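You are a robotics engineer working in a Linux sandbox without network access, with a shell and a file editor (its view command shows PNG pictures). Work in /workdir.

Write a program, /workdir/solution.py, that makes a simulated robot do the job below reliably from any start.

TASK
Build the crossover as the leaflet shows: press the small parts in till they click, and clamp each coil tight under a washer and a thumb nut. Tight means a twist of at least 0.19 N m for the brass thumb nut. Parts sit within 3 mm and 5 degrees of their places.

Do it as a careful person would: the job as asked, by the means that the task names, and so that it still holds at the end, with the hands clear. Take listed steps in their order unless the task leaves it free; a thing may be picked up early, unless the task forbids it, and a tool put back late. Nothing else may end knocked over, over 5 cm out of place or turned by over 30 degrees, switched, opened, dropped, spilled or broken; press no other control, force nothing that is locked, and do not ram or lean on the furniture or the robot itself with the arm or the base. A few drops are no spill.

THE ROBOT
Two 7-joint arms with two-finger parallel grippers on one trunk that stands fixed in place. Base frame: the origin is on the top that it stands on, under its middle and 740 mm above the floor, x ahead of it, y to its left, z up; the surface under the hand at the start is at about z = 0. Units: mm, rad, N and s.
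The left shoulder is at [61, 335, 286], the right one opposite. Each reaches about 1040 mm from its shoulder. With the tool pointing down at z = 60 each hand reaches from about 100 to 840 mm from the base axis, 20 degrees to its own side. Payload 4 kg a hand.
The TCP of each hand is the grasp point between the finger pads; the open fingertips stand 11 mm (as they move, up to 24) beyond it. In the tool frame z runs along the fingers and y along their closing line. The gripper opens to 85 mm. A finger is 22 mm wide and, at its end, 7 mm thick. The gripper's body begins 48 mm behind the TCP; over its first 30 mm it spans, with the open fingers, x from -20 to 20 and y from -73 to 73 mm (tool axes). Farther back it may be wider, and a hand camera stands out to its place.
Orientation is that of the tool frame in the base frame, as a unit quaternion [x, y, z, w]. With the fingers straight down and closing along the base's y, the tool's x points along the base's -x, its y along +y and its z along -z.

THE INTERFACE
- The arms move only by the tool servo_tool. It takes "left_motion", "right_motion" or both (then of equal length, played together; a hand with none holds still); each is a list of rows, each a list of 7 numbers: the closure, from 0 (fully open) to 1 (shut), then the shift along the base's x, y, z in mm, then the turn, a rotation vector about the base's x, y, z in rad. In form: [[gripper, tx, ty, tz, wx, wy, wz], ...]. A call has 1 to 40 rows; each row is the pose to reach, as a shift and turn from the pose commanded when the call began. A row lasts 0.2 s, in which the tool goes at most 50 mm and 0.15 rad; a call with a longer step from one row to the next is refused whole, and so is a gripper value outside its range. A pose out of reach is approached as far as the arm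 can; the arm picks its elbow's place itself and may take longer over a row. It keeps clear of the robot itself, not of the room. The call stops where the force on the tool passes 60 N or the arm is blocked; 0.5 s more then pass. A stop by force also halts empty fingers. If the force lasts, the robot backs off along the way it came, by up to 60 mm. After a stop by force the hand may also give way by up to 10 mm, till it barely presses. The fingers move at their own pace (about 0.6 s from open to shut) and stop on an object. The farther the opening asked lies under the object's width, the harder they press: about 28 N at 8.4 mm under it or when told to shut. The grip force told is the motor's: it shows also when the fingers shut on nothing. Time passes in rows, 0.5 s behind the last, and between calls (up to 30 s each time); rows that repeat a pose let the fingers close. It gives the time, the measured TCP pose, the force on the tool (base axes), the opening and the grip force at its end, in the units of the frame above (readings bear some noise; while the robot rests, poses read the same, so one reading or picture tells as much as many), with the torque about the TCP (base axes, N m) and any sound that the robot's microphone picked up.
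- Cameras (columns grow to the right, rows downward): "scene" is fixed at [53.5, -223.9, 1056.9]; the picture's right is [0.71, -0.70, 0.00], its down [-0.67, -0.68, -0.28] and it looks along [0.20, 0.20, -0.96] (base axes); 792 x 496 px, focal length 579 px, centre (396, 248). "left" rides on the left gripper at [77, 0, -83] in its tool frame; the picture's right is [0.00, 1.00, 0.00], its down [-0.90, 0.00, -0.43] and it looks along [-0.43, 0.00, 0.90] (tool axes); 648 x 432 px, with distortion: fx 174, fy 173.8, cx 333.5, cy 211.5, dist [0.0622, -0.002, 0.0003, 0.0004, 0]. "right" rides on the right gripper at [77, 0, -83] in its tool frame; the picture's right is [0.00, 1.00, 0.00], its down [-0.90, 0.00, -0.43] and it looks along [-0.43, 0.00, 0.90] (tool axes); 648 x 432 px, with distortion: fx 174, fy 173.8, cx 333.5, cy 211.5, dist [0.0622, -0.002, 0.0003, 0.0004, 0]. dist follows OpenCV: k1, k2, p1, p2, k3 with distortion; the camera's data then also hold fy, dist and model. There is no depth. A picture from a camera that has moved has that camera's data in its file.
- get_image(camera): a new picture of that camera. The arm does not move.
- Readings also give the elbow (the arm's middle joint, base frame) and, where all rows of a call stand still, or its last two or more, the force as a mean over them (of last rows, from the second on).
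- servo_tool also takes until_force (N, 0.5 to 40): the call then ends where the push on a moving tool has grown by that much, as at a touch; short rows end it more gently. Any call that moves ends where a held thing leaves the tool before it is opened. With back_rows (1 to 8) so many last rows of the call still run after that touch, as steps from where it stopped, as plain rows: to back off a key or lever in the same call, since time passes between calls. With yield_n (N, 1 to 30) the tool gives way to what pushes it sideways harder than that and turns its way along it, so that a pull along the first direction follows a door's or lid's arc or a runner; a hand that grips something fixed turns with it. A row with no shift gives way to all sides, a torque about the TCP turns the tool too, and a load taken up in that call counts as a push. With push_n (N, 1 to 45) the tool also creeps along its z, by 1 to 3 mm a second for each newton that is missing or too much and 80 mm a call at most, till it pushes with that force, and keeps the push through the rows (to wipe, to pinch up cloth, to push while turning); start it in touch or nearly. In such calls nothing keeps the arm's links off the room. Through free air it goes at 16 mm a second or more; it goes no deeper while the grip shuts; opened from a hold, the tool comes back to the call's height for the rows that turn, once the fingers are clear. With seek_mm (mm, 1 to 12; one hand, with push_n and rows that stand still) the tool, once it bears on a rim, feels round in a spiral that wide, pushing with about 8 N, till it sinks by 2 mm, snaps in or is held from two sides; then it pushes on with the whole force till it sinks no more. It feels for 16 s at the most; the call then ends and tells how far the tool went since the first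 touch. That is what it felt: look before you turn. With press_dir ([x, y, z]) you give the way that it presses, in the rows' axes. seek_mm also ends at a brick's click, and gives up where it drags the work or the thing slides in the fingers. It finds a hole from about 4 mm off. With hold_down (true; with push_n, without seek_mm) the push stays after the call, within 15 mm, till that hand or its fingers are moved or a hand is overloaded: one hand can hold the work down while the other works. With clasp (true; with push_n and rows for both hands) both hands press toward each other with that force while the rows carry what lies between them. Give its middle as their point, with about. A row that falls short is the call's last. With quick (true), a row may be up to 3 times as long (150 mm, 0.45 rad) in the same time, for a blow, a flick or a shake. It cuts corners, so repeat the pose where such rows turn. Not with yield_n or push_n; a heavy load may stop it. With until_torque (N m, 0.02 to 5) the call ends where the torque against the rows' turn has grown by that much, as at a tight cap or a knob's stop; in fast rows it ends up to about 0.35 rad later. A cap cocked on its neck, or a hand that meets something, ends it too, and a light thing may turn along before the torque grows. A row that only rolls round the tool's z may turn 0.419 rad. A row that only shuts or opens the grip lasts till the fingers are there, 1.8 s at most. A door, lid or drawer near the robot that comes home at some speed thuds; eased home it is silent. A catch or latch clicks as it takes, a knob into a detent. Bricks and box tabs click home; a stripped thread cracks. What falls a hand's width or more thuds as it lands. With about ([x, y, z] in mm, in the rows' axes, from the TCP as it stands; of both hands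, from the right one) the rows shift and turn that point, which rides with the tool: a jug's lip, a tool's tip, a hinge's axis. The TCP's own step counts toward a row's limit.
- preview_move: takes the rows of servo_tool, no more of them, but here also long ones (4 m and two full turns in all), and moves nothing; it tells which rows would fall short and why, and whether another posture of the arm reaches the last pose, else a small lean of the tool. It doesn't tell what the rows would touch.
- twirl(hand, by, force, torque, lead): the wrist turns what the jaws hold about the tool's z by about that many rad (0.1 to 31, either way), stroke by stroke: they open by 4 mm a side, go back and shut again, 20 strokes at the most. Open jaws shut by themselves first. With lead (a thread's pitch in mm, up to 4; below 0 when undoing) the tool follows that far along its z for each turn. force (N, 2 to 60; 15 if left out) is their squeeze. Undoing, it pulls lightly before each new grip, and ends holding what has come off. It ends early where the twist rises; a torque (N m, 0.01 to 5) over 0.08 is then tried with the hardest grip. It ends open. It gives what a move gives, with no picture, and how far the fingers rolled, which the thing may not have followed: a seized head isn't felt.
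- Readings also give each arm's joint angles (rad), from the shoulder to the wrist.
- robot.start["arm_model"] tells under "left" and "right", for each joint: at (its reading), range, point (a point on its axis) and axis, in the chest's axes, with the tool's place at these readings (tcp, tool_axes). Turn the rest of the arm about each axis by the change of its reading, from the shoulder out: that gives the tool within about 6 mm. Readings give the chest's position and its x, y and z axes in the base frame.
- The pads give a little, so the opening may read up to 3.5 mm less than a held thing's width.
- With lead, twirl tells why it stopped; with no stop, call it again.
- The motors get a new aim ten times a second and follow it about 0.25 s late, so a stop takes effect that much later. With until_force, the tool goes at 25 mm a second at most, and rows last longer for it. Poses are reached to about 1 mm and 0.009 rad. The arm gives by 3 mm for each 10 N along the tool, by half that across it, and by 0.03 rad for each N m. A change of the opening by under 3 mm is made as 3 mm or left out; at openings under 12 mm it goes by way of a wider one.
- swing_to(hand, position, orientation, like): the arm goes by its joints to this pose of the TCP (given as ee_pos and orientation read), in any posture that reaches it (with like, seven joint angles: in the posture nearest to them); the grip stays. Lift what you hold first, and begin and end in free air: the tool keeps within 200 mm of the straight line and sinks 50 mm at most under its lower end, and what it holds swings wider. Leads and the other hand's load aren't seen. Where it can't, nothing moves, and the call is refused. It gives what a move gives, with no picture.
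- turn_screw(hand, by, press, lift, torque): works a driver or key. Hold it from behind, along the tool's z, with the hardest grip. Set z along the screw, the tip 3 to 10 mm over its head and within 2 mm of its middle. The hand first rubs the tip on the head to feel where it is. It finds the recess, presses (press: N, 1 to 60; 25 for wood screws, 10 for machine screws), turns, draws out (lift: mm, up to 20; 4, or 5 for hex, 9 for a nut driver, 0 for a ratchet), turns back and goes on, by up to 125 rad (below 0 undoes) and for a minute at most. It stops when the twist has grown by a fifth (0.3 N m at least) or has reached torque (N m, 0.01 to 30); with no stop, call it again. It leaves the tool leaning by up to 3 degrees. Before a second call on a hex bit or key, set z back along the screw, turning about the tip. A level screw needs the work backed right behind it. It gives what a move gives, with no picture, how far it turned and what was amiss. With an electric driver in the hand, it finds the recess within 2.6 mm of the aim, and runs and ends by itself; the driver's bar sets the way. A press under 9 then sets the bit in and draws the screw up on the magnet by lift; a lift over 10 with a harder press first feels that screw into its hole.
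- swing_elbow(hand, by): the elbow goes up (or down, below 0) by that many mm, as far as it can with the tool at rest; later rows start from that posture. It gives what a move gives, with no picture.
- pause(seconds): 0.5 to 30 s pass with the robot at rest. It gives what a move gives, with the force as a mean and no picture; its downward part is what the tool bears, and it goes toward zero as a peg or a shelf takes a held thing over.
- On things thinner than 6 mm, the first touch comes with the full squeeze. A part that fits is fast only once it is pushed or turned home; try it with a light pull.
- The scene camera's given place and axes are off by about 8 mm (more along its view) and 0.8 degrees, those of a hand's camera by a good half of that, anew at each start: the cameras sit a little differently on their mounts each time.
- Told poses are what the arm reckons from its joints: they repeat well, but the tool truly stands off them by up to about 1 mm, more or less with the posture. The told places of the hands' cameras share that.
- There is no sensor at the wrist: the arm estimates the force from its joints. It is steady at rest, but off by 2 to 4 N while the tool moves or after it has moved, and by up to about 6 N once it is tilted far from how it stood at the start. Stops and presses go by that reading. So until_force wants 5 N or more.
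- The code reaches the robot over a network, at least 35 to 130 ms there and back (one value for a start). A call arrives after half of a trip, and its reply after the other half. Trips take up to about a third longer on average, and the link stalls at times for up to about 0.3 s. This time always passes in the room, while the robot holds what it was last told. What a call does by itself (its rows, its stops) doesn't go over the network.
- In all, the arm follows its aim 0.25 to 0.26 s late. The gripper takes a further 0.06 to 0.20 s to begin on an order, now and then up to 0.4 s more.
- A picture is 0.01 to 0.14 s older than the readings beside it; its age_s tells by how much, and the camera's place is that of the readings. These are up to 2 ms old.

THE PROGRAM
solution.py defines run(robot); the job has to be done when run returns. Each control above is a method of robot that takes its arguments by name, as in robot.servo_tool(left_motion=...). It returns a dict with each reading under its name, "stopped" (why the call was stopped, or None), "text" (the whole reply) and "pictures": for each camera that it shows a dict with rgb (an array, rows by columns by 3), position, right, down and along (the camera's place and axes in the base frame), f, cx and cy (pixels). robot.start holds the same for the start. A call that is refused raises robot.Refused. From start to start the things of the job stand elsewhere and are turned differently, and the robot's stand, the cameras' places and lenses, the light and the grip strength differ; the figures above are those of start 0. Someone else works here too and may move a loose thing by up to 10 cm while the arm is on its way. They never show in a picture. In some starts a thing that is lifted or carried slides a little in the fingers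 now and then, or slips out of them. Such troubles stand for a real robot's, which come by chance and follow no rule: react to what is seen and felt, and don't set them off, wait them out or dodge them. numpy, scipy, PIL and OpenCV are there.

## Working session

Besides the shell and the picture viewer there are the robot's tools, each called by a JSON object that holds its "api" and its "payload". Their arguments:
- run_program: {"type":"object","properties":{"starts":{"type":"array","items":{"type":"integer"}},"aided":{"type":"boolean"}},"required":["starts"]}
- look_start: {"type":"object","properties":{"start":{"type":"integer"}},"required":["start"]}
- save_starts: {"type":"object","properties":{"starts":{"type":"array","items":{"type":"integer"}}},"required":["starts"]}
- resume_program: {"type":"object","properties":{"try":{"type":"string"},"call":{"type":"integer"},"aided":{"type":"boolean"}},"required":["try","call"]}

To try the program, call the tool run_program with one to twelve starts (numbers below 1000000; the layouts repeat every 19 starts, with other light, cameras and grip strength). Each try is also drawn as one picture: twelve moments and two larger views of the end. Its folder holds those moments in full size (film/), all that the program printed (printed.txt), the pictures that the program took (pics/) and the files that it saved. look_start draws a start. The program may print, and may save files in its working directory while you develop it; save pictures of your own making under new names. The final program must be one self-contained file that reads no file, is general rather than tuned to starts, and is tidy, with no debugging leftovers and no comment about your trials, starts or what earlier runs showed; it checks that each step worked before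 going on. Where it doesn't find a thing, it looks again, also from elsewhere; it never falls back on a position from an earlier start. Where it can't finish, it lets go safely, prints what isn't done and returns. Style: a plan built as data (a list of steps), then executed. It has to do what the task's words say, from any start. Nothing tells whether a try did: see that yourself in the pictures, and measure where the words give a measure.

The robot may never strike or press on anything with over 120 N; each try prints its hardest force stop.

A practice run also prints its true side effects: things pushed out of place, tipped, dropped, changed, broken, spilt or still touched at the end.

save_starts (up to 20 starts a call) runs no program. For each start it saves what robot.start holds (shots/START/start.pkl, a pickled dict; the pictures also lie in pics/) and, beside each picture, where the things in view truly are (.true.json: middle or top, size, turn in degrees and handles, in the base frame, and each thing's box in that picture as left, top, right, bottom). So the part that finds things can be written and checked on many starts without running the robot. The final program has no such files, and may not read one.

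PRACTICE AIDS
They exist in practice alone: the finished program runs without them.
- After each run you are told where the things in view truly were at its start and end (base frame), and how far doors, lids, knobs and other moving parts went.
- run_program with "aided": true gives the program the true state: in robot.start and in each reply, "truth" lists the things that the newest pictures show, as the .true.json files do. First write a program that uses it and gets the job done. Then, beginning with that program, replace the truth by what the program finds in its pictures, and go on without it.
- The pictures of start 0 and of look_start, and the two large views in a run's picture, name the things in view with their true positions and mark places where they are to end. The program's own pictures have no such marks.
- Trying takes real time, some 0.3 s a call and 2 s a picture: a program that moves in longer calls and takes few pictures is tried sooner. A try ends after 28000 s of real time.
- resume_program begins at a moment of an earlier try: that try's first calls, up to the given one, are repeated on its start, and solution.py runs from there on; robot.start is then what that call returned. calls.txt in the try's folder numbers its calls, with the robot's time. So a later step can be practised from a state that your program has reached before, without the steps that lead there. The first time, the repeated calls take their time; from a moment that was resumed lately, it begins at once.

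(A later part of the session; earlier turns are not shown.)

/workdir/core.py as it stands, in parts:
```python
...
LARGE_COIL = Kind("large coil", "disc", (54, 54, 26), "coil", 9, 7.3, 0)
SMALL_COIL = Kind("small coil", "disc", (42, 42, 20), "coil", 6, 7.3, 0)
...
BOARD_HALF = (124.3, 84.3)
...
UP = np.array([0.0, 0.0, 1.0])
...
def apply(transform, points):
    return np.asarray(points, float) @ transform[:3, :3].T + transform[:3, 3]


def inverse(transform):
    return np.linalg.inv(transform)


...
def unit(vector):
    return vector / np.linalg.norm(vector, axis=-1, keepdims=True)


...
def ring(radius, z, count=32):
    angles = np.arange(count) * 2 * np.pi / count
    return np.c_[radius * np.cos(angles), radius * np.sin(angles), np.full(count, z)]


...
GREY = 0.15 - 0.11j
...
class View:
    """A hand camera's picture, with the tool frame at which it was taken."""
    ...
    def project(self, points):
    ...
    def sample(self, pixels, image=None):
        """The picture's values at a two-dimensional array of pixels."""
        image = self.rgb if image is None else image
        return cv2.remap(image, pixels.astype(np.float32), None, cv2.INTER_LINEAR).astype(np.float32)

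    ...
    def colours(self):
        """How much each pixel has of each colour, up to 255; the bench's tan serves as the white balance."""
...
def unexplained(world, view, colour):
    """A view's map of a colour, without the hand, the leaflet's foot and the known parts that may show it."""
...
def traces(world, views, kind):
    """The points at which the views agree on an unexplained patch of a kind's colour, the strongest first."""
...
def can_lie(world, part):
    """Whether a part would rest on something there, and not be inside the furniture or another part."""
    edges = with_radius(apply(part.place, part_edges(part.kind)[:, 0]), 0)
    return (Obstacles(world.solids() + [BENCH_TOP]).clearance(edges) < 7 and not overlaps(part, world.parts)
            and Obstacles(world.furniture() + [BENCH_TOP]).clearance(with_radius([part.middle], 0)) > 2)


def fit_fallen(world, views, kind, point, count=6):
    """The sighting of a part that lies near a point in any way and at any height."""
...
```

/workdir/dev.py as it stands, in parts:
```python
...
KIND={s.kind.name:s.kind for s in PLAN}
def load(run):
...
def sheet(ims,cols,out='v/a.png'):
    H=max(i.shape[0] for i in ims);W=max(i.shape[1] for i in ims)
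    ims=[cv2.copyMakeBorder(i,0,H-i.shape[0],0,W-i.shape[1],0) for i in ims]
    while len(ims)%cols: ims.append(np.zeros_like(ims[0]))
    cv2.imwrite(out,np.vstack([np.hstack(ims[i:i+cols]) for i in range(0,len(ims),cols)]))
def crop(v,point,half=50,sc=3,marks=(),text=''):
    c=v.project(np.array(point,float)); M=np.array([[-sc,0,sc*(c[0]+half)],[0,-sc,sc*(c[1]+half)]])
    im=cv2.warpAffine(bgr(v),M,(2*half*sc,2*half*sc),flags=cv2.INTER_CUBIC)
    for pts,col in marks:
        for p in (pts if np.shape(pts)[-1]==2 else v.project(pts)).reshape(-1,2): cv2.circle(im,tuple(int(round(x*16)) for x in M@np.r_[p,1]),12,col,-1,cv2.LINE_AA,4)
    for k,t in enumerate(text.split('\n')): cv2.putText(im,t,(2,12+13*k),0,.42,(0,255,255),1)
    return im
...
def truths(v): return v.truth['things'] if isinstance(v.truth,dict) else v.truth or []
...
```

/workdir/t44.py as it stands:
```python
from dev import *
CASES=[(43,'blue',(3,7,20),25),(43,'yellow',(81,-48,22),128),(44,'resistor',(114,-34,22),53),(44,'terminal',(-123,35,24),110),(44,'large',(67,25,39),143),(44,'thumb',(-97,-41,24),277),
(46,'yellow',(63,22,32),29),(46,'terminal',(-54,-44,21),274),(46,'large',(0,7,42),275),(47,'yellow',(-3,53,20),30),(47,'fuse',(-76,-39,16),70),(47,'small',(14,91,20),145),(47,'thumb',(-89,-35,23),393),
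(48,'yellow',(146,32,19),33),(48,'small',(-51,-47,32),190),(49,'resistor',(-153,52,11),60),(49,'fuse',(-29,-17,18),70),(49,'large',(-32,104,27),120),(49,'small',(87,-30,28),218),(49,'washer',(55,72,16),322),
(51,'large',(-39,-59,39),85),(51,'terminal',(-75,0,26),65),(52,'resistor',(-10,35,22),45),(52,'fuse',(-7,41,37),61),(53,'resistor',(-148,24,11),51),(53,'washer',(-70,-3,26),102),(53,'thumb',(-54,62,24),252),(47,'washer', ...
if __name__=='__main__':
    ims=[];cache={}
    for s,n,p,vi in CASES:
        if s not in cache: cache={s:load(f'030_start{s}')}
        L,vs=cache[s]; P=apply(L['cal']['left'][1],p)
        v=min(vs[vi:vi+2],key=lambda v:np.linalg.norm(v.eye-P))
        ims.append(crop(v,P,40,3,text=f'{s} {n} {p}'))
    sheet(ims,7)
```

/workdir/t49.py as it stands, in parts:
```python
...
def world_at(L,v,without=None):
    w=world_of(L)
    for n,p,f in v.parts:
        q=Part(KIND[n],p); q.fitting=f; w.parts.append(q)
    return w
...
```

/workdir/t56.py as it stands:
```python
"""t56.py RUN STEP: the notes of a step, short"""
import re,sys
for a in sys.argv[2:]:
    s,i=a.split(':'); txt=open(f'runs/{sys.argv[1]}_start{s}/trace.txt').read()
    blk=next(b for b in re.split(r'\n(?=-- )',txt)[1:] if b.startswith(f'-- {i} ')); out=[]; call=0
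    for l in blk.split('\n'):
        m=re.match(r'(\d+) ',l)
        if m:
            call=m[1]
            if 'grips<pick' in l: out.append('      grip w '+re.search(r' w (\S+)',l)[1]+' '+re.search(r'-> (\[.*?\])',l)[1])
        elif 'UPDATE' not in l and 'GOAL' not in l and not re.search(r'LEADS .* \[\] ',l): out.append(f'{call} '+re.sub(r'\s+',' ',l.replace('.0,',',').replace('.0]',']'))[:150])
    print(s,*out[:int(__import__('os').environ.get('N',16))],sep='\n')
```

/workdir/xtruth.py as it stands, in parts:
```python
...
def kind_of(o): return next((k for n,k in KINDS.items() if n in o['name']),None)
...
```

```bash
cd /workdir && awk '/^-- 4 /,/^-- 5 /' runs/033_start75/trace.txt | grep -E "UPDATE|TROUBLE" | cut -c1-200 | head -30; echo; awk '/^-- 4 /,/^-- 5 /' runs/033_start74/trace.txt | grep -E "UPDATE|TROUBLE" | cut -c1-200 | head -12
```

```text
    UPDATE 1 1.0s 232MB ['resistor'] {'red capacitor': 1, 'fuse': 1}
TROUBLE the resistor slipped out of the fingers
    UPDATE 5 1.6s 232MB ['fuse new[ 218. -121.    6.]'] {'red capacitor': 1, 'resistor': 1}
    UPDATE 1 0.8s 232MB [] {'red capacitor': 1}
    UPDATE 5 1.3s 232MB ['fuse new[215.  59.   6.]'] {'red capacitor': 1, 'resistor': 1}
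    UPDATE 4 1.7s 232MB ['thumb nut'] {'red capacitor': 1, 'resistor': 1}
    UPDATE 4 1.3s 232MB ['fuse'] {'red capacitor': 1, 'resistor': 1}
    UPDATE 5 1.6s 232MB ['fuse'] {'red capacitor': 1, 'resistor': 1}
    UPDATE 5 1.3s 233MB ['fuse'] {'red capacitor': 1, 'resistor': 1}
    UPDATE 4 0.9s 233MB [] {'red capacitor': 1, 'resistor': 1}
    UPDATE 4 1.0s 233MB [] {'red capacitor': 1, 'resistor': 1}
    UPDATE 5 1.7s 233MB ['fuse'] {'red capacitor': 1, 'resistor': 1}
    UPDATE 5 1.5s 234MB ['fuse'] {'red capacitor': 1, 'resistor': 1}
TROUBLE no resistor is to be seen
    UPDATE 4 1.4s 234MB [] {'red capacitor': 1, 'resistor': 1}
    UPDATE 4 1.3s 234MB ['fuse'] {'red capacitor': 1, 'resistor': 1}
    UPDATE 5 1.6s 234MB ['fuse'] {'red capacitor': 1, 'resistor': 1}
    UPDATE 5 1.4s 234MB ['fuse'] {'red capacitor': 1, 'resistor': 1}
    UPDATE 4 0.9s 235MB [] {'red capacitor': 1, 'resistor': 1}
    UPDATE 4 0.9s 235MB [] {'red capacitor': 1, 'resistor': 1}
    UPDATE 5 1.8s 235MB ['fuse'] {'red capacitor': 1, 'resistor': 1}
    UPDATE 5 1.4s 235MB ['fuse'] {'red capacitor': 1, 'resistor': 1}
TROUBLE no resistor is to be seen
    UPDATE 4 1.4s 236MB ['fuse'] {'red capacitor': 1, 'resistor': 1}
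    UPDATE 4 1.2s 236MB ['fuse'] {'red capacitor': 1, 'resistor': 1}
    UPDATE 5 1.4s 236MB ['fuse'] {'red capacitor': 1, 'resistor': 1}
    UPDATE 5 1.3s 236MB ['fuse'] {'red capacitor': 1, 'resistor': 1}
    UPDATE 4 1.2s 237MB ['fuse'] {'red capacitor': 1, 'resistor': 1}
    UPDATE 4 1.0s 237MB [] {'red capacitor': 1, 'resistor': 1}
    UPDATE 5 1.7s 237MB [] {'red capacitor': 1, 'resistor': 1}

    UPDATE 1 0.7s 231MB ['resistor'] {'fuse': 1}
TROUBLE the resistor slipped out of the fingers
    UPDATE 5 1.7s 231MB ['fuse new[357. 271.   6.]'] {'resistor': 1}
    UPDATE 4 1.3s 231MB ['fuse'] {'resistor': 1}
    UPDATE 4 1.2s 231MB ['fuse'] {'resistor': 1}
    UPDATE 4 1.5s 231MB ['fuse'] {'resistor': 1}
    UPDATE 5 1.4s 231MB ['yellow capacitor'] {'resistor': 1}
    UPDATE 5 1.0s 231MB ['yellow capacitor'] {'resistor': 1}
    UPDATE 4 0.8s 231MB [] {'resistor': 1}
    UPDATE 5 1.9s 231MB [] {'resistor': 1}
    UPDATE 5 1.4s 233MB [] {'resistor': 1}
TROUBLE no resistor is to be seen
```

```bash
cd /workdir && for s in 70 71 72 73 74 75; do echo == $s; grep -E "^-- |UPDATE.*\{" runs/033_start$s/trace.txt | awk '/^-- /{h=$0; n=0; next} {if(n<1) print h, "|", $0; n++}' | cut -c1-200 | head -16; done; cat runs/033_start74/printed.txt | head -40
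```

```text
== 70
-- 0 blue capacitor t=137 view 23 call 56 |     UPDATE 5 1.7s 190MB [] {'blue capacitor': 1}
-- 1 yellow capacitor t=275 view 42 call 143 |     UPDATE 5 2.5s 190MB [] {'yellow capacitor': 1}
-- 2 red capacitor t=446 view 61 call 238 |     UPDATE 5 1.7s 190MB [] {'red capacitor': 1}
-- 3 resistor t=658 view 81 call 350 |     UPDATE 5 1.7s 190MB [] {'resistor': 1}
-- 4 resistor t=835 view 96 call 439 |     UPDATE 5 1.4s 217MB [] {'resistor': 1}
-- 5 fuse t=1275 view 125 call 635 |     UPDATE 5 1.6s 218MB [] {'fuse': 1}
-- 6 terminal plug t=1436 view 139 call 712 |     UPDATE 5 1.5s 218MB [] {'terminal plug': 1}
-- 7 terminal plug t=1625 view 154 call 808 |     UPDATE 5 1.9s 218MB [] {'terminal plug': 1}
-- 8 large coil t=1863 view 170 call 920 |     UPDATE 5 2.0s 218MB [] {'large coil': 1}
-- 9 small coil t=2104 view 189 call 1055 |     UPDATE 5 2.0s 218MB [] {'small coil': 1}
-- 10 washer t=2518 view 242 call 1229 |     UPDATE 5 1.1s 218MB [] {'washer': 1}
-- 11 washer t=3015 view 327 call 1471 |     UPDATE 4 1.0s 218MB [] {'washer': 1}
-- 12 thumb nut t=5561 view 794 call 2641 |     UPDATE 5 1.1s 220MB ['?washer'] {'thumb nut': 1}
-- 13 thumb nut t=5689 view 813 call 2718 |     UPDATE 5 1.0s 220MB ['?washer'] {'thumb nut': 1}
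== 71
-- 0 blue capacitor t=134 view 24 call 59 |     UPDATE 5 1.4s 197MB [] {'blue capacitor': 1}
-- 1 yellow capacitor t=275 view 38 call 132 |     UPDATE 5 2.3s 201MB [] {'yellow capacitor': 1}
-- 2 red capacitor t=486 view 54 call 246 |     UPDATE 5 2.2s 201MB [] {'red capacitor': 1}
-- 3 resistor t=788 view 75 call 378 |     UPDATE 5 1.4s 201MB ['terminal plug'] {'resistor': 1}
-- 4 resistor t=982 view 94 call 473 |     UPDATE 5 1.2s 218MB [] {'resistor': 1}
-- 5 fuse t=1205 view 109 call 567 |     UPDATE 5 1.8s 218MB [] {'fuse': 1}
-- 6 terminal plug t=1349 view 118 call 638 |     UPDATE 5 1.6s 218MB [] {'terminal plug': 1}
-- 7 terminal plug t=1526 view 133 call 728 |     UPDATE 5 1.8s 218MB [] {'terminal plug': 1}
-- 8 large coil t=1893 view 162 call 923 |     UPDATE 5 2.2s 218MB [] {'large coil': 1}
-- 9 small coil t=2328 view 216 call 1109 |     UPDATE 5 1.9s 218MB [] {'small coil': 1}
-- 10 washer t=3835 view 424 call 1713 |     UPDATE 1 0.7s 218MB [] {'small coil': 1}
-- 11 washer t=3939 view 438 call 1777 |     UPDATE 1 0.7s 218MB [] {'small coil': 1}
-- 12 thumb nut t=4121 view 453 call 1870 |     UPDATE 1 0.5s 218MB [] {'small coil': 1}
-- 13 thumb nut t=4444 view 489 call 2011 |     UPDATE 5 1.2s 218MB [] {'small coil': 1, 'thumb nut': 1}
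== 72
-- 0 blue capacitor t=138 view 24 call 60 |     UPDATE 5 2.0s 197MB ['?red capacitor', '?fuse'] {'blue capacitor': 1}
-- 1 yellow capacitor t=331 view 41 call 166 |     UPDATE 5 2.7s 197MB ['?red capacitor', '?fuse'] {'yellow capacitor': 1}
-- 2 red capacitor t=463 view 55 call 241 |     UPDATE 5 1.5s 197MB ['resistor'] {'red capacitor': 1}
-- 3 resistor t=689 view 80 call 361 |     UPDATE 5 1.4s 197MB [] {'resistor': 1}
-- 4 resistor t=923 view 106 call 489 |     UPDATE 5 1.2s 221MB [] {'resistor': 1}
-- 5 fuse t=1111 view 125 call 583 |     UPDATE 5 2.3s 224MB [] {'fuse': 1}
-- 6 terminal plug t=1219 view 134 call 644 |     UPDATE 5 2.3s 224MB [] {'terminal plug': 1}
-- 7 terminal plug t=1654 view 171 call 815 |     UPDATE 5 2.8s 224MB [] {'terminal plug': 1}
-- 8 large coil t=2033 view 213 call 1000 |     UPDATE 5 2.0s 224MB [] {'large coil': 1}
-- 9 small coil t=2997 view 341 call 1391 |     UPDATE 5 2.8s 224MB [] {'small coil': 1}
-- 10 washer t=3652 view 435 call 1668 |     UPDATE 5 1.7s 224MB [] {'washer': 1}
-- 11 washer t=3840 view 460 call 1769 |     UPDATE 5 1.4s 224MB [] {'washer': 1}
-- 12 thumb nut t=3975 view 474 call 1840 |     UPDATE 5 1.2s 224MB [] {'thumb nut': 1}
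-- 13 thumb nut t=4046 view 487 call 1892 |     UPDATE 5 1.3s 224MB [] {'thumb nut': 1}
== 73
-- 0 blue capacitor t=127 view 23 call 59 |     UPDATE 5 1.6s 192MB [] {'blue capacitor': 1}
-- 1 yellow capacitor t=226 view 36 call 116 |     UPDATE 5 3.5s 192MB [] {'yellow capacitor': 1}
-- 2 red capacitor t=347 view 49 call 187 |     UPDATE 5 2.7s 192MB [] {'red capacitor': 1}
-- 3 resistor t=474 view 68 call 267 |     UPDATE 5 1.3s 192MB [] {'resistor': 1}
-- 4 resistor t=683 view 83 call 366 |     UPDATE 5 2.0s 219MB ['thumb nut new[153. 132.   8.]'] {'resistor': 1}
-- 5 fuse t=3095 view 502 call 1405 |     UPDATE 1 0.8s 230MB ['resistor new[ 378. -192.    6.]'] {'fuse': 1}
-- 6 terminal plug t=3990 view 651 call 1813 |     UPDATE 5 2.1s 230MB [] {'terminal plug': 1}
-- 7 terminal plug t=4137 view 665 call 1890 |     UPDATE 5 2.5s 230MB [] {'terminal plug': 1}
-- 8 large coil t=4500 view 698 call 2068 |     UPDATE 5 2.3s 230MB [] {'large coil': 1}
-- 9 small coil t=5017 view 771 call 2290 |     UPDATE 5 1.5s 230MB [] {'small coil': 1}
-- 10 washer t=5506 view 844 call 2508 |     UPDATE 5 1.3s 230MB [] {'washer': 1}
-- 11 washer t=5652 view 858 call 2581 |     UPDATE 5 1.1s 230MB [] {'washer': 1}
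-- 12 thumb nut t=5796 view 872 call 2652 |     UPDATE 5 1.4s 230MB [] {'thumb nut': 1}
-- 13 thumb nut t=5899 view 886 call 2717 |     UPDATE 5 1.2s 230MB [] {'thumb nut': 1}
== 74
-- 0 blue capacitor t=120 view 23 call 57 |     UPDATE 5 2.1s 190MB [] {'blue capacitor': 1}
-- 1 yellow capacitor t=274 view 47 call 153 |     UPDATE 5 2.0s 190MB [] {'yellow capacitor': 1}
-- 2 red capacitor t=1805 view 276 call 798 |     UPDATE 5 1.7s 200MB ['?yellow capacitor'] {'red capacitor': 1}
-- 3 resistor t=1955 view 295 call 884 |     UPDATE 5 1.8s 200MB [] {'resistor': 1}
-- 4 resistor t=3340 view 510 call 1487 |     UPDATE 1 0.7s 231MB ['resistor'] {'fuse': 1}
-- 5 fuse t=6088 view 974 call 2642 |     UPDATE 1 0.8s 241MB ['resistor new[355. 276.   6.]'] {'fuse': 1}
-- 6 terminal plug t=6796 view 1099 call 3031 |     UPDATE 5 1.2s 241MB [] {'terminal plug': 1}
-- 7 terminal plug t=7113 view 1131 call 3203 |     UPDATE 5 1.6s 241MB ['?resistor'] {'terminal plug': 1}
-- 8 large coil t=7323 view 1146 call 3297 |     UPDATE 5 1.2s 241MB ['?resistor'] {'large coil': 1}
-- 9 small coil t=8493 view 1315 call 3807 |     UPDATE 5 1.7s 241MB [] {'small coil': 1}
-- 10 washer t=9226 view 1416 call 4121 |     UPDATE 5 1.3s 241MB [] {'washer': 1}
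-- 11 washer t=9361 view 1430 call 4193 |     UPDATE 5 1.4s 241MB [] {'washer': 1}
-- 12 thumb nut t=9995 view 1533 call 4508 |     UPDATE 5 1.1s 241MB ['resistor new[355. 276.   6.]'] {'thumb nut': 1}
-- 13 thumb nut t=10749 view 1624 call 4810 |     UPDATE 5 1.6s 243MB [] {'thumb nut': 1}
== 75
-- 0 blue capacitor t=118 view 24 call 58 |     UPDATE 5 1.8s 198MB ['resistor new[ 112. -159.    6.]'] {'blue capacitor': 1}
-- 1 yellow capacitor t=239 view 43 call 143 |     UPDATE 5 2.0s 198MB [] {'yellow capacitor': 1}
-- 2 red capacitor t=568 view 86 call 319 |     UPDATE 5 2.5s 198MB ['fuse new[ 217. -121.    6.]'] {'red capacitor': 1}
-- 3 resistor t=2024 view 272 call 869 |     UPDATE 1 0.7s 200MB [] {'red capacitor': 1}
-- 4 resistor t=3235 view 479 call 1429 |     UPDATE 1 1.0s 232MB ['resistor'] {'red capacitor': 1, 'fuse': 1}
-- 5 fuse t=5860 view 959 call 2632 |     UPDATE 1 0.6s 242MB ['resistor new[220.  59.   6.]'] {'red capacitor': 1, 'fuse': 1}
-- 6 terminal plug t=8609 view 1530 call 4045 |     UPDATE 1 0.6s 242MB [] {'red capacitor': 1, 'fuse': 1}
-- 7 terminal plug t=8793 view 1550 call 4148 |     UPDATE 1 0.6s 249MB [] {'red capacitor': 1}
-- 8 large coil t=9488 view 1630 call 4456 |     UPDATE 1 0.6s 253MB [] {'red capacitor': 1}
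-- 9 small coil t=10290 view 1729 call 4788 |     UPDATE 1 0.9s 253MB [] {'red capacitor': 1}
-- 10 washer t=11922 view 1953 call 5432 |     UPDATE 1 0.9s 253MB [] {'red capacitor': 1, 'small coil': 1}
-- 11 washer t=12032 view 1967 call 5498 |     UPDATE 1 0.8s 253MB [] {'red capacitor': 1, 'small coil': 1}
-- 12 thumb nut t=12100 view 1980 call 5547 |     UPDATE 1 0.7s 253MB [] {'red capacitor': 1, 'small coil': 1}
-- 13 thumb nut t=12175 view 1993 call 5599 |     UPDATE 1 0.5s 253MB ['thumb nut new[ 350. -138.    8.]'] {'red capacitor': 1, 'small coil': 1}
3.3 uF: the blue capacitor slipped out of the fingers
6.8 uF: the yellow capacitor slipped out of the fingers
6.8 uF: there is no safe way to take the yellow capacitor
6.8 uF: there is no safe way to take the yellow capacitor
6.8 uF: there is no safe way to take the yellow capacitor
6.8 uF: there is no safe way to take the yellow capacitor
6.8 uF: there is no safe way to take the yellow capacitor
FAILED yellow capacitor 6.8 uF the yellow capacitor could not be fitted
15 uF: the red capacitor slipped out of the fingers
R1: the resistor slipped out of the fingers
R2: the resistor slipped out of the fingers
R2: no resistor is to be seen
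R2: no resistor is to be seen
R2: no resistor is to be seen
R2: no resistor is to be seen
R2: no resistor is to be seen
FAILED resistor R2 the resistor could not be fitted
2 A: the fuse slipped out of the fingers
2 A: the left hand fell short
2 A: the left hand fell short
2 A: the left hand fell short
2 A: the left hand fell short
2 A: the left hand fell short
FAILED fuse 2 A the fuse could not be fitted
IN: the terminal plug slipped out of the fingers
IN: the terminal plug doesn't click in
IN: the terminal plug doesn't click in
OUT: the terminal plug slipped out of the fingers
left stud: the large coil slipped out of the fingers
left stud: the fingers didn't get the large coil squarely
left stud: the fingers didn't get the large coil squarely
right stud: the small coil slipped out of the fingers
left stud: the washer slipped out of the fingers
right stud: the washer slipped out of the fingers
left stud: the thumb nut slipped out of the fingers
right stud: the thumb nut slipped out of the fingers
The crossover is built.
real 9568 s; sim 11269.7
```

```bash
cd /workdir && awk '/^-- 3 /,/^-- 4 /' runs/033_start74/trace.txt | grep -E "UPDATE|TROUBLE|INSPECT|LEADS|DROP|pick " | grep -v "<" | cut -c1-200 | head -40; echo;  N=12 python3 t56.py 033 73:4 73:5 74:1 74:5 | cut -c1-200
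```

```text
   pick left at [ 409. -106.    6.] yaw/tilt [ 1.33 -0.6 ] w 48 gap 5.1 rank 0.5 rest [169. -10.]
    UPDATE 1 0.9s 200MB ['?fuse'] 
   pick left at [169. -10.   6.] yaw/tilt [ 1.05 -1.04] w 48 gap 7.0 rank 3.6 rest None
    UPDATE 1 0.9s 200MB [] 
TROUBLE swing_to was refused: it found no way there; nothing moved
    DROP resistor [136. -60.  79.]
TROUBLE the resistor slipped out of the fingers
    UPDATE 5 1.8s 200MB [] {'resistor': 1}
    LEADS resistor [[180.0, -42.0, 13.0]] 10s
    INSPECT resistor 5 1.33 awk [180. -42.  15.] [-0.3  0.9  0.2] true[0.1 0.4 0.2] tilt 77 3s
   pick left at [ 298. -110.   15.] yaw/tilt [-2.16  0.  ] w 13 gap 7.0 rank 5.0 rest [169. -10.]
    UPDATE 1 1.2s 223MB [] 
    UPDATE 5 1.5s 223MB ['fuse new[168. -15.   6.]'] {'resistor': 1}
    LEADS resistor [] 3s
    UPDATE 4 1.2s 223MB ['fuse'] {'resistor': 1}
    LEADS resistor [[-16.0, -75.0, 31.0], [85.0, -75.0, 29.0], [51.0, -71.0, 36.0], [47.0, -68.0, 40.0]] 10s
    INSPECT resistor 5 0.00 awk [ -6. -80.   5.] [0.  0.1 1. ] true[112.7 -54.6   5.6] tilt 90 3s
    INSPECT resistor 5 0.00 awk [101. -79.  11.] [-0.3 -0.1  0.9] true[81.1 46.6  8.6] tilt 90 3s
    INSPECT resistor 5 0.00 awk [ 67. -78.  13.] [ 0.1 -0.   1. ] true[91.9 15.7 11.6] tilt 90 3s
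    UPDATE 4 1.4s 223MB [] {'resistor': 1}
    LEADS resistor [[-75.0, -74.0, 43.0], [-91.0, -77.0, 19.0]] 9s
    INSPECT resistor 5 0.33 awk [-60. -79.  18.] [ 0. -0.  1.] true[-166.2   12.8   -9.4] tilt 90 3s
    INSPECT resistor 5 0.30 awk [-78. -79.  18.] [-0. -0.  1.] true[-180.3   24.   -10.5] tilt 90 3s
    UPDATE 4 1.7s 223MB ['fuse'] {'resistor': 1}
    LEADS resistor [[-111.0, -7.0, 41.0], [-116.0, -6.0, 26.0], [-16.0, 28.0, 45.0], [-24.0, 36.0, 48.0]] 7s
    INSPECT resistor 5 0.11 awk [-97. -19.  18.] [ 0. -0.  1.] true[-188.   137.7  -11.3] tilt 90 4s
    INSPECT resistor 5 0.22 awk [-10.   7.  18.] [-0. -0.  1.] true[-169.6 -105.4   -9.8] tilt 90 3s
    UPDATE 5 1.4s 225MB ['fuse'] {'resistor': 1}
    LEADS resistor [[5.0, 12.0, 26.0], [15.0, 21.0, 50.0]] 9s
    INSPECT resistor 5 0.23 awk [24. -6. 18.] [-0.  0.  1.] true[-146.   -96.1   -7.6] tilt 90 3s
    UPDATE 5 1.1s 226MB ['fuse'] {'resistor': 1}
    LEADS resistor [] 1s
    UPDATE 4 1.0s 226MB [] {'resistor': 1}
    LEADS resistor [[289.0, 229.0, 38.0]] 1s
    INSPECT resistor 4 0.00  [270. 234.   6.] [ 0. -0.  1.] true[-177.4  132.6  -22. ] tilt 90 2s
    UPDATE 5 1.8s 226MB [] {'resistor': 1}
    LEADS resistor [[-12.0, 35.0, 46.0], [-15.0, 36.0, 54.0], [-154.0, 196.0, 38.0], [-7.0, 21.0, 30.0], [221.0, -173.0, 10.0]] 7s
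    INSPECT resistor 4 0.00 awk [-145.  179.   33.] [-0.1  0.7  0.8] true[192.1 366.6  44.2] tilt 90 2s
    INSPECT resistor 5 0.00 awk [ 224. -173.   -2.] [-0.2  0.1  1. ] true[-109.9  -90.4  -24.2] tilt 90 2s
    UPDATE 5 1.5s 228MB ['fuse'] {'resistor': 1}

73
0 -- 4 resistor t=683 view 83 call 366
367  pick right at [ 511. -322. 6.] yaw/tilt [-3.44 0. ] w 13 gap 7.0 rank 4.9 rest [170. -30.]
      grip w 13.2 [ 510.6  -321.3    25.5     2.84    0.     -0.  ]
385  pick left at [170. -30. 6.] yaw/tilt [-0.52 -0.92] w 48 gap 5.6 rank 3.9 rest None
      grip w 48.0 [180.4  -33.4   23.6   -0.52  -0.92   0.  ]
400  DROP resistor [108. 20. 79.]
402 TROUBLE the resistor slipped out of the fingers
416  LEADS resistor [[170, 40, 13]] 11s
426  INSPECT resistor 5 1.31 awk [170. 40. 12.] [-0.2 0.1 1. ] true[ 1. -5. -3.3] tilt 82 3s
426  pick left at [ 380. -200. 12.] yaw/tilt [-2.61 0.6 ] w 48 gap 7.0 rank 4.4 rest [170. 10.]
      grip w 0.0 [ 382.7  -192.6    42.     -2.61    0.6     0.24]
438 TROUBLE the fingers didn't get the resistor squarely
73
0 -- 5 fuse t=3095 view 502 call 1405
0  pick right at [ 380. -197. 6.] yaw/tilt [-4.21 0. ] w 12 gap 4.3 rank 4.3 rest None
1435  LEADS fuse [[-62, -79, 18]] 3s
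1448  INSPECT fuse 5 0.31 awk [-46. -80. 18.] [-0. -0. 1.] true[-263.3 247.2 -27.7] tilt 0 1s
1462  LEADS fuse [[-118, 1, 18], [-118, 3, 18], [-394, 342, 55], [-29, 36, 31], [-27, 35, 43]] 2s
1472  INSPECT fuse 5 0.00 awk [-118. -13. 12.] [-0. 0. 1.] true[417.1 118.7 36.6] tilt 0 1s
1477  INSPECT fuse 1 0.25 awk [-407. 340. 46.] [ 0.1 -0. 1. ] true[ 66.1 817.5 36. ] tilt 0 0s
1487  INSPECT fuse 5 0.28 awk [-10. 31. 18.] [ 0. 0. -1.] true[203.2 264.9 21.1] tilt 0 1s
1496  LEADS fuse [[315, -49, 18], [12, -2, 40], [193, 199, 37], [32, 38, 60], [21, 35, 31]] 2s
1507  INSPECT fuse 5 0.85 [315. -50. 18.] [-0. -0. 1.] true[-0.4 0. -0. ] tilt 0 1s
1507  pick left at [ 290. -345. 18.] yaw/tilt [-2.67 0. ] w 12 gap 3.0 rank 3.0 rest None
      grip w 12.0 [ 290.8  -344.3    39.1    -2.73   -0.     -0.  ]
74
0 -- 1 yellow capacitor t=274 view 47 call 153
154  pick left at [224. 74. 10.] yaw/tilt [-4.5 0. ] w 20 gap 5.0 rank 5.0 rest None
      grip w 20.0 [224.5   74.    31.5    1.79  -0.     0.  ]
165  DROP yellow capacitor [101. -73. 83.]
167 TROUBLE the yellow capacitor slipped out of the fingers
180  LEADS yellow capacitor [[48, -281, 10], [38, -272, 16]] 2s
189  INSPECT yellow capacitor 4 0.73 [ 48. -281. 10.] [0. 0. 1.] true[ 0.1 -0. 0. ] tilt 99 1s
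201  LEADS yellow capacitor [[38, -265, 24]] 1s
210  INSPECT yellow capacitor 4 0.69 [ 48. -281. 10.] [-0. -0. 1.] true[ 0.2 -0.1 0. ] tilt 99 1s
221  LEADS yellow capacitor [[47, -274, 16]] 1s
233  LEADS yellow capacitor [[49, -282, 10], [-516, 76, 50]] 1s
244  INSPECT yellow capacitor 5 0.07 [-536. 58. 19.] [-1. 0. -0.] true[ 40.8 674. 13.3] tilt 99 1s
74
0 -- 5 fuse t=6088 view 974 call 2642
0  pick left at [355. 283. 6.] yaw/tilt [-1.08 0. ] w 12 gap 7.0 rank 4.9 rest None
2655  LEADS fuse [[212, -168, 15]] 2s
2670  INSPECT fuse 5 0.97 [ 221. -173. 6.] [0. 0. 1.] true[ 0.7 -0.2 0.1] tilt 160 1s
2670  pick left at [ 166. -151. 6.] yaw/tilt [-2.05 0. ] w 12 gap 7.0 rank 5.0 rest None
      grip w 12.0 [ 166.4  -150.2    27.     -2.05   -0.     -0.  ]
2685  DROP fuse [-110. -60. 82.]
2687 TROUBLE the fuse slipped out of the fingers
2705  LEADS fuse [[-17, -78, 18], [-105, -78, 18], [99, -70, 38]] 2s
2715  INSPECT fuse 5 0.35 awk [-18. -79. 18.] [-0. 0. 1.] true[135.6 307.4 26.5] tilt 149 1s
2725  INSPECT fuse 5 0.00 awk [-104. -83. 8.] [-0.1 -0. 1. ] true[138. 221. 16.9] tilt 149 1s
2735  INSPECT fuse 5 0.00 awk [106. -80. 10.] [0. 0. 1.] true[127.8 430.4 19.3] tilt 149 1s
```

```bash
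cd /workdir && cat t52.py t49.py; cat xtruth.py; N=14 python3 t56.py 033 71:9 75:9 70:11 | cut -c1-200
```

```text
from dev import *
from t44 import CASES
from t49 import world_at
import time
cache={}
for s,n,p,vi in CASES[int(sys.argv[1])::2]:
    if s not in cache: cache={s:load(f'030_start{s}')}
    L,vs=cache[s]; P=apply(L['cal']['left'][1],p); kind=next(k for k in KIND.values() if n in k.name)
    def there(v): return any(kind_of(o)==kind and np.linalg.norm(o['centre']-P)<3 for o in truths(v))
    V=[v for v in vs[vi:] if there(v) and v.caller=='look_over' and v.step<=vs[vi].step+1][:25]
    if not V: continue
    V=sorted(V,key=lambda v:np.linalg.norm(v.eye-P)); U=[]
    for v in V:
        if all(np.linalg.norm(v.eye-u.eye)>30 for u in U): U.append(v)
    U=U[:5]
    w=world_at(L,V[-1]); w.parts=[q for q in w.parts if q.fitting or q.kind!=kind]
    t=time.time(); pts=leads(w,U,kind); t1=time.time()-t; out=[]
    for x in pts[:3]:
        sc,q=fit_fallen(w,best_views(U,kind,frame(x),w.screens()) or U,kind,x); c=apply(q.place,[0,0,-4 if kind.pitch else 0])
        out.append(f"{'*' if np.linalg.norm(c-P)<8 else apply(inverse(w.board),c).round()}{sc:.2f}{'a'*int(q.awkward)}")
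    print(s,n,len(U),f'{t1:.0f}s {time.time()-t:.0f}s',len(pts),out,flush=True)
from dev import *
from t44 import CASES
import time
def world_at(L,v,without=None):
    w=world_of(L)
    for n,p,f in v.parts:
        q=Part(KIND[n],p); q.fitting=f; w.parts.append(q)
    return w
if __name__=='__main__':
  cache={}
  for s,n,p,vi in CASES:
    if s not in cache: cache={s:load(f'030_start{s}')}
    L,vs=cache[s]; P=apply(L['cal']['left'][1],p); kind=next(k for k in KIND.values() if n in k.name); V=vs[vi:vi+2]
    w=world_at(L,V[0]); hid=Obstacles(w.furniture()+[q.solid() for q in w.parts if q.fitting])
    out=[]
    for k,pl in guesses(w,V,hid):
        if k==kind and np.linalg.norm(pl[:2,3]-P[:2])<25:
            seen=sight_at(w,V,k,pl,hid); out.append(seen and (round(float(seen.score),2),(seen.place[:3,3]-P).round().tolist()))
    print(s,n,p,[int(np.linalg.norm((v.eye-P)[:2])) for v in V],[v.caller for v in V][0],out,flush=True)

KINDS={'blue cap':BLUE,'yellow cap':YELLOW,'red cap':RED,'fuse':FUSE,'resistor':RESISTOR,'plug':PLUG,'large copper':LARGE_COIL,'small copper':SMALL_COIL,'clamp washer':WASHER,'thumb nut':NUT}
def kind_of(o): return next((k for n,k in KINDS.items() if n in o['name']),None)
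def truth_part(o):
    k=kind_of(o); c=np.array(o['centre']); y=np.radians(o['yaw'])
    if k.shape=='block':
        P=level_frame(*c,y)@frame((0,0,0),spin((1,0,0),np.radians(o['tilt'])))@frame((0,0,4))
        if abs(o['tilt']-90)<3: P[2,3]=round((c[2]-k.size[1]/2)/12)*12+k.size[1]/2
    else:
        P=level_frame(*c,y); h=k.size[2]/2; z=round((c[2]-h)/12)*12+h
        if abs(z-c[2])<.8: P[2,3]=z
        elif k.shape=='tube' and c[2]-h<11: P=P@frame((0,0,0),spin((0,1,0),-np.radians(o['tilt'])))
    return Part(k,P)
71
0 -- 9 small coil t=2328 view 216 call 1109
1110  pick left at [532. 469. 10.] yaw/tilt [-3.14 0. ] w 42 gap 7.0 rank 5.0 rest None
      grip w 42.0 [532.1  469.    28.    -3.14   0.    -0.  ]
1122  DROP small coil [-78. -40. 82.]
1124 TROUBLE the small coil slipped out of the fingers
1210  LEADS small coil [[250, -117, 39]] 1s
1220  INSPECT small coil 5 0.13 [ 227. -107. 32.] [-1. 0. 0.] true[-196.7 -242.9 -32.2] tilt 8 1s
1236  LEADS small coil [[-280, -432, 23]] 1s
1244  INSPECT small coil 3 0.03 [-259. -448. 20.] [-1. -0. 0.] true[403.9 193.6 13.9] tilt 8 1s
1257 TROUBLE no small coil is to be seen
1365 TROUBLE no small coil is to be seen
1473 TROUBLE no small coil is to be seen
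1581 TROUBLE no small coil is to be seen
1592  LEADS small coil [[185, -27, 21]] 1s
75
0 -- 9 small coil t=10290 view 1729 call 4788
4789  pick left at [288. 197. 10.] yaw/tilt [-2.36 0. ] w 42 gap 5.0 rank 5.0 rest None
      grip w 41.6 [287.3  200.2   28.2   -2.36   0.    -0.  ]
4803  DROP small coil [-89. -14. 83.]
4805 TROUBLE the small coil slipped out of the fingers
4862  LEADS small coil [[83, -2, 38]] 1s
4872  INSPECT small coil 5 0.03 awk [80. -6. 33.] [-1. -0. -0.] true[ 90.3 -140.6 -1.8] tilt 26 1s
4887  LEADS small coil [[-476, -130, 21]] 1s
4897  INSPECT small coil 5 0.04 [-490. -112. 21.] [ 1. -0. -0.] true[340.1 240.4 12.1] tilt 26 1s
4923  LEADS small coil [[74, -6, 27]] 2s
4938 TROUBLE no small coil is to be seen
5027  LEADS small coil [[-273, -434, 27], [72, -5, 30]] 1s
5042  INSPECT small coil 4 0.03 [-280. -451. 21.] [-1. 0. -0.] true[ 462.7 -135.1 24.6] tilt 26 1s
5058  INSPECT small coil 5 0.13 awk [79. -7. 23.] [-1. 0. 0.1] true[-128.2 -101.1 -33. ] tilt 26 1s
70
0 -- 11 washer t=3015 view 327 call 1471
1491  LEADS washer [[-53, -77, 36]] 2s
1504  INSPECT washer 5 0.30 awk [-48. -80. 25.] [-1. -0. 0.] true[78.4 69.8 -8.2] tilt 0 1s
1513  LEADS washer [[-57, 18, 44], [20, 29, 20], [-10, 36, 38], [-14, 36, 45]] 2s
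1523  INSPECT washer 5 0.00 awk [-65. 22. 43.] [ 0.6 -0. 0.8] true[ 0.2 -0.4 1.3] tilt 0 1s
1533  INSPECT washer 5 0.22 awk [ 1. 35. 25.] [ 1. -0. -0.] true[-45.3 -48.2 -20.5] tilt 0 1s
1543  INSPECT washer 5 0.29 awk [-2. 28. 25.] [ 1. -0. 0.] true[-36.7 -49.4 -19.8] tilt 0 1s
1556  LEADS washer [[12, -2, 40], [-36, 10, 39], [76, 12, 47], [65, 11, 15], [75, 16, 43], [410, 343, 53]] 2s
1566  INSPECT washer 5 0.26 awk [ 0. -8. 21.] [-0.9 -0. 0.4] true[ 63. -37.2 -14.1] tilt 0 1s
1579  INSPECT washer 5 0.28 awk [-54. 18. 25.] [-1. -0. -0.] true[ 12.3 -3.4 -14.8] tilt 0 1s
1592  INSPECT washer 5 0.19 awk [61. -1. 38.] [1. 0. 0.1] true[-84. -96.7 -11.9] tilt 0 1s
1597  INSPECT washer 1 0.47 awk [422. 346. 42.] [-0.9 0. 0.4] true[-580.6 -46.4 -55.8] tilt 0 0s
1608  LEADS washer [[-291, 198, 39]] 1s
1616  INSPECT washer 4 0.18 awk [-291. 200. 57.] [-0.9 0. 0.4] true[175.9 196.9 27.9] tilt 14 1s
```

```bash
cd /workdir && cat > t57.py <<'EOF'
"""t57.py RUN CALL KIND [n]: crops round the true place of a loose part in the views after a call, with its unexplained map"""
from dev import *
from t49 import world_at
run,call,name=sys.argv[1],int(sys.argv[2]),sys.argv[3]; n=int(sys.argv[4]) if len(sys.argv)>4 else 5
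L,vs=load(run); kind=next(k for k in KIND.values() if name in k.name)
V=[v for v in vs if v.call>call][:n]; w=world_at(L,V[-1]); w.parts=[q for q in w.parts if q.fitting or q.kind!=kind]
T=[o for v in V for o in truths(v) if kind_of(o)==kind]
T=sorted(T,key=lambda o:np.linalg.norm(o['centre']-V[0].eye)); o=T[int(os.environ.get('I',0))]; P=np.array(o['centre']); print(o, apply(inverse(w.board),P))
ims=[crop(v,P,60,2) for v in V]
for col in ({'coil':['orange','coil']}.get(kind.colour,[kind.colour])):
  for raw in (1,0):
    for v in V:
        u=View.__new__(View); u.__dict__.update(v.__dict__); m=v.colours[col]/255 if raw else unexplained(w,v,col); u.rgb=np.dstack([m*255]*3); ims.append(crop(u,P,60,2))
sheet(ims,len(V))
t=traces(w,V,kind); print([apply(inverse(w.board),p).round() for p in t])
sc,q=fit_fallen(w,V,kind,P); print(sc,q.middle-P,q.place[2,:3],can_lie(w,q))
EOF
python3 t57.py 033_start71 1124 "small coil"
```

```text
{'name': 'small copper coil', 'centre': [351.0, 199.0, 47.0], 'size': [42.0, 42.0, 20.0], 'yaw': -78.0, 'tilt': 8, 'foot_top_z': [33.0, 60.0]} [-78.96 -38.43  46.41]
[]
0.2329592862387222 [2.17 0.44 1.65] [ 1.   -0.    0.02] True
```

View /workdir/v/a.png

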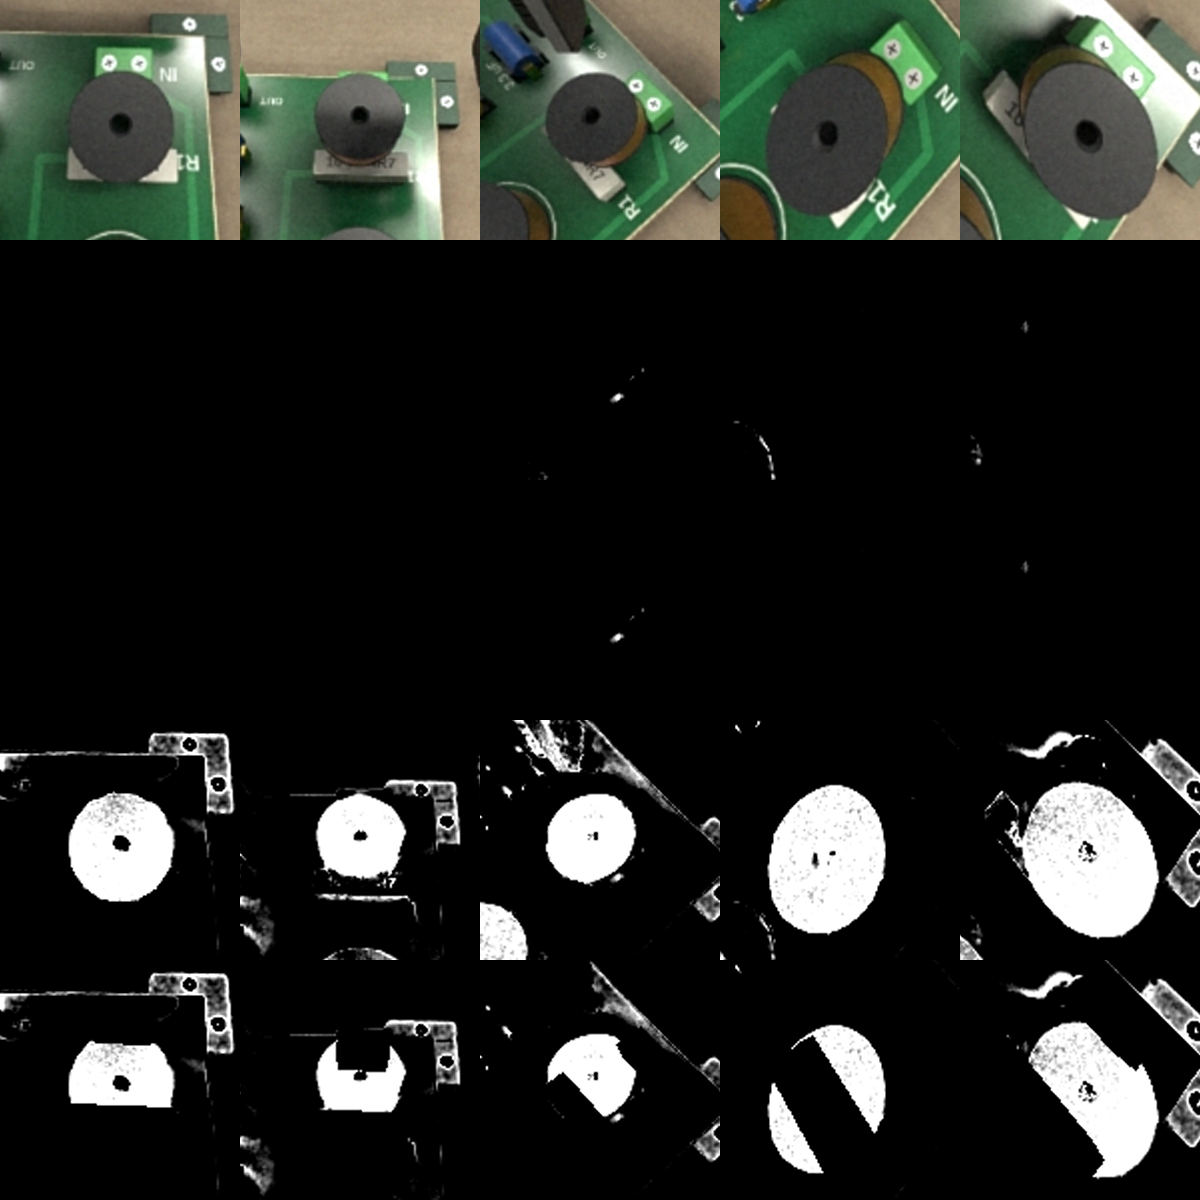

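```bash
cd /workdir && cat > t58.py <<'EOF'
"""hue of the copper of coils, on the board and on the bench"""
from dev import *
sets=[]
for run in ['033_start70','033_start71','033_start72','033_start73','033_start74','033_start75']:
    L,vs=load(run); B=inverse(L['cal']['left'][1]); out={0:[],1:[]}
    for v in vs[20::7]:
        if v.caller!='look_over': continue
        for o in truths(v):
            k=kind_of(o)
            if k in (LARGE_COIL,SMALL_COIL) and o['tilt']<2 and np.linalg.norm(o['centre']-v.eye)<300:
                c=np.array(o['centre']); n=ring(1,0,24); p=c+n*(k.size[0]/2-2)+UP*(-1)
                ok=(unit(v.eye-p)*n).sum(axis=1)>0.45
                px=v.project(p[ok])[None]
                if not ok.any(): continue
                m=v.sample(px,v.open_mask)[0]>0; rgb=v.sample(px)[0][m]
                logs=np.log(rgb+3)-np.log(v.bench+3); ch=logs[:,2]-logs[:,1]+1j*(logs[:,0]-logs[:,1])-GREY
                out[int(np.all(np.abs(apply(B,c)[:2])<BOARD_HALF))]+=list(ch)
    for on in (0,1):
        z=np.array(out[on]); z=z[np.abs(z)>.25]
        print(run,on,len(z),np.percentile(np.angle(z)%(2*np.pi),[5,25,50,75,95]).round(2),np.percentile(np.abs(z),[5,50,95]).round(2),flush=True)
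    del vs
EOF
python3 t58.py; free -m
```

```text
033_start70 0 46 [2.35 2.4  2.42 2.46 2.51] [1.   1.12 1.24]
033_start70 1 235 [2.71 2.79 2.83 2.9  3.07] [0.84 1.   1.3 ]
033_start71 0 31 [2.38 2.43 2.47 2.51 2.53] [1.05 1.21 1.32]
033_start71 1 26 [2.55 2.87 2.97 3.01 3.02] [1.04 1.22 1.44]
033_start72 0 40 [2.37 2.42 2.43 2.45 2.49] [1.   1.13 1.23]
033_start72 1 78 [2.77 2.85 2.89 2.94 2.97] [0.85 1.08 1.26]
033_start73 0 87 [2.37 2.39 2.42 2.44 2.47] [0.98 1.11 1.2 ]
033_start73 1 65 [2.71 2.85 2.94 3.   3.05] [0.91 1.1  1.25]
033_start74 0 136 [2.34 2.39 2.42 2.44 2.48] [0.97 1.11 1.21]
033_start74 1 75 [2.72 2.81 2.88 2.93 2.97] [0.84 1.02 1.22]
033_start75 0 288 [2.35 2.4  2.43 2.45 2.48] [0.98 1.12 1.22]
033_start75 1 31 [2.64 2.8  2.96 3.04 3.1 ] [0.91 1.18 1.31]
               total        used        free      shared  buff/cache   available
Mem:            3984         521        1728          13        1997        3462
Swap:              0           0           0
```

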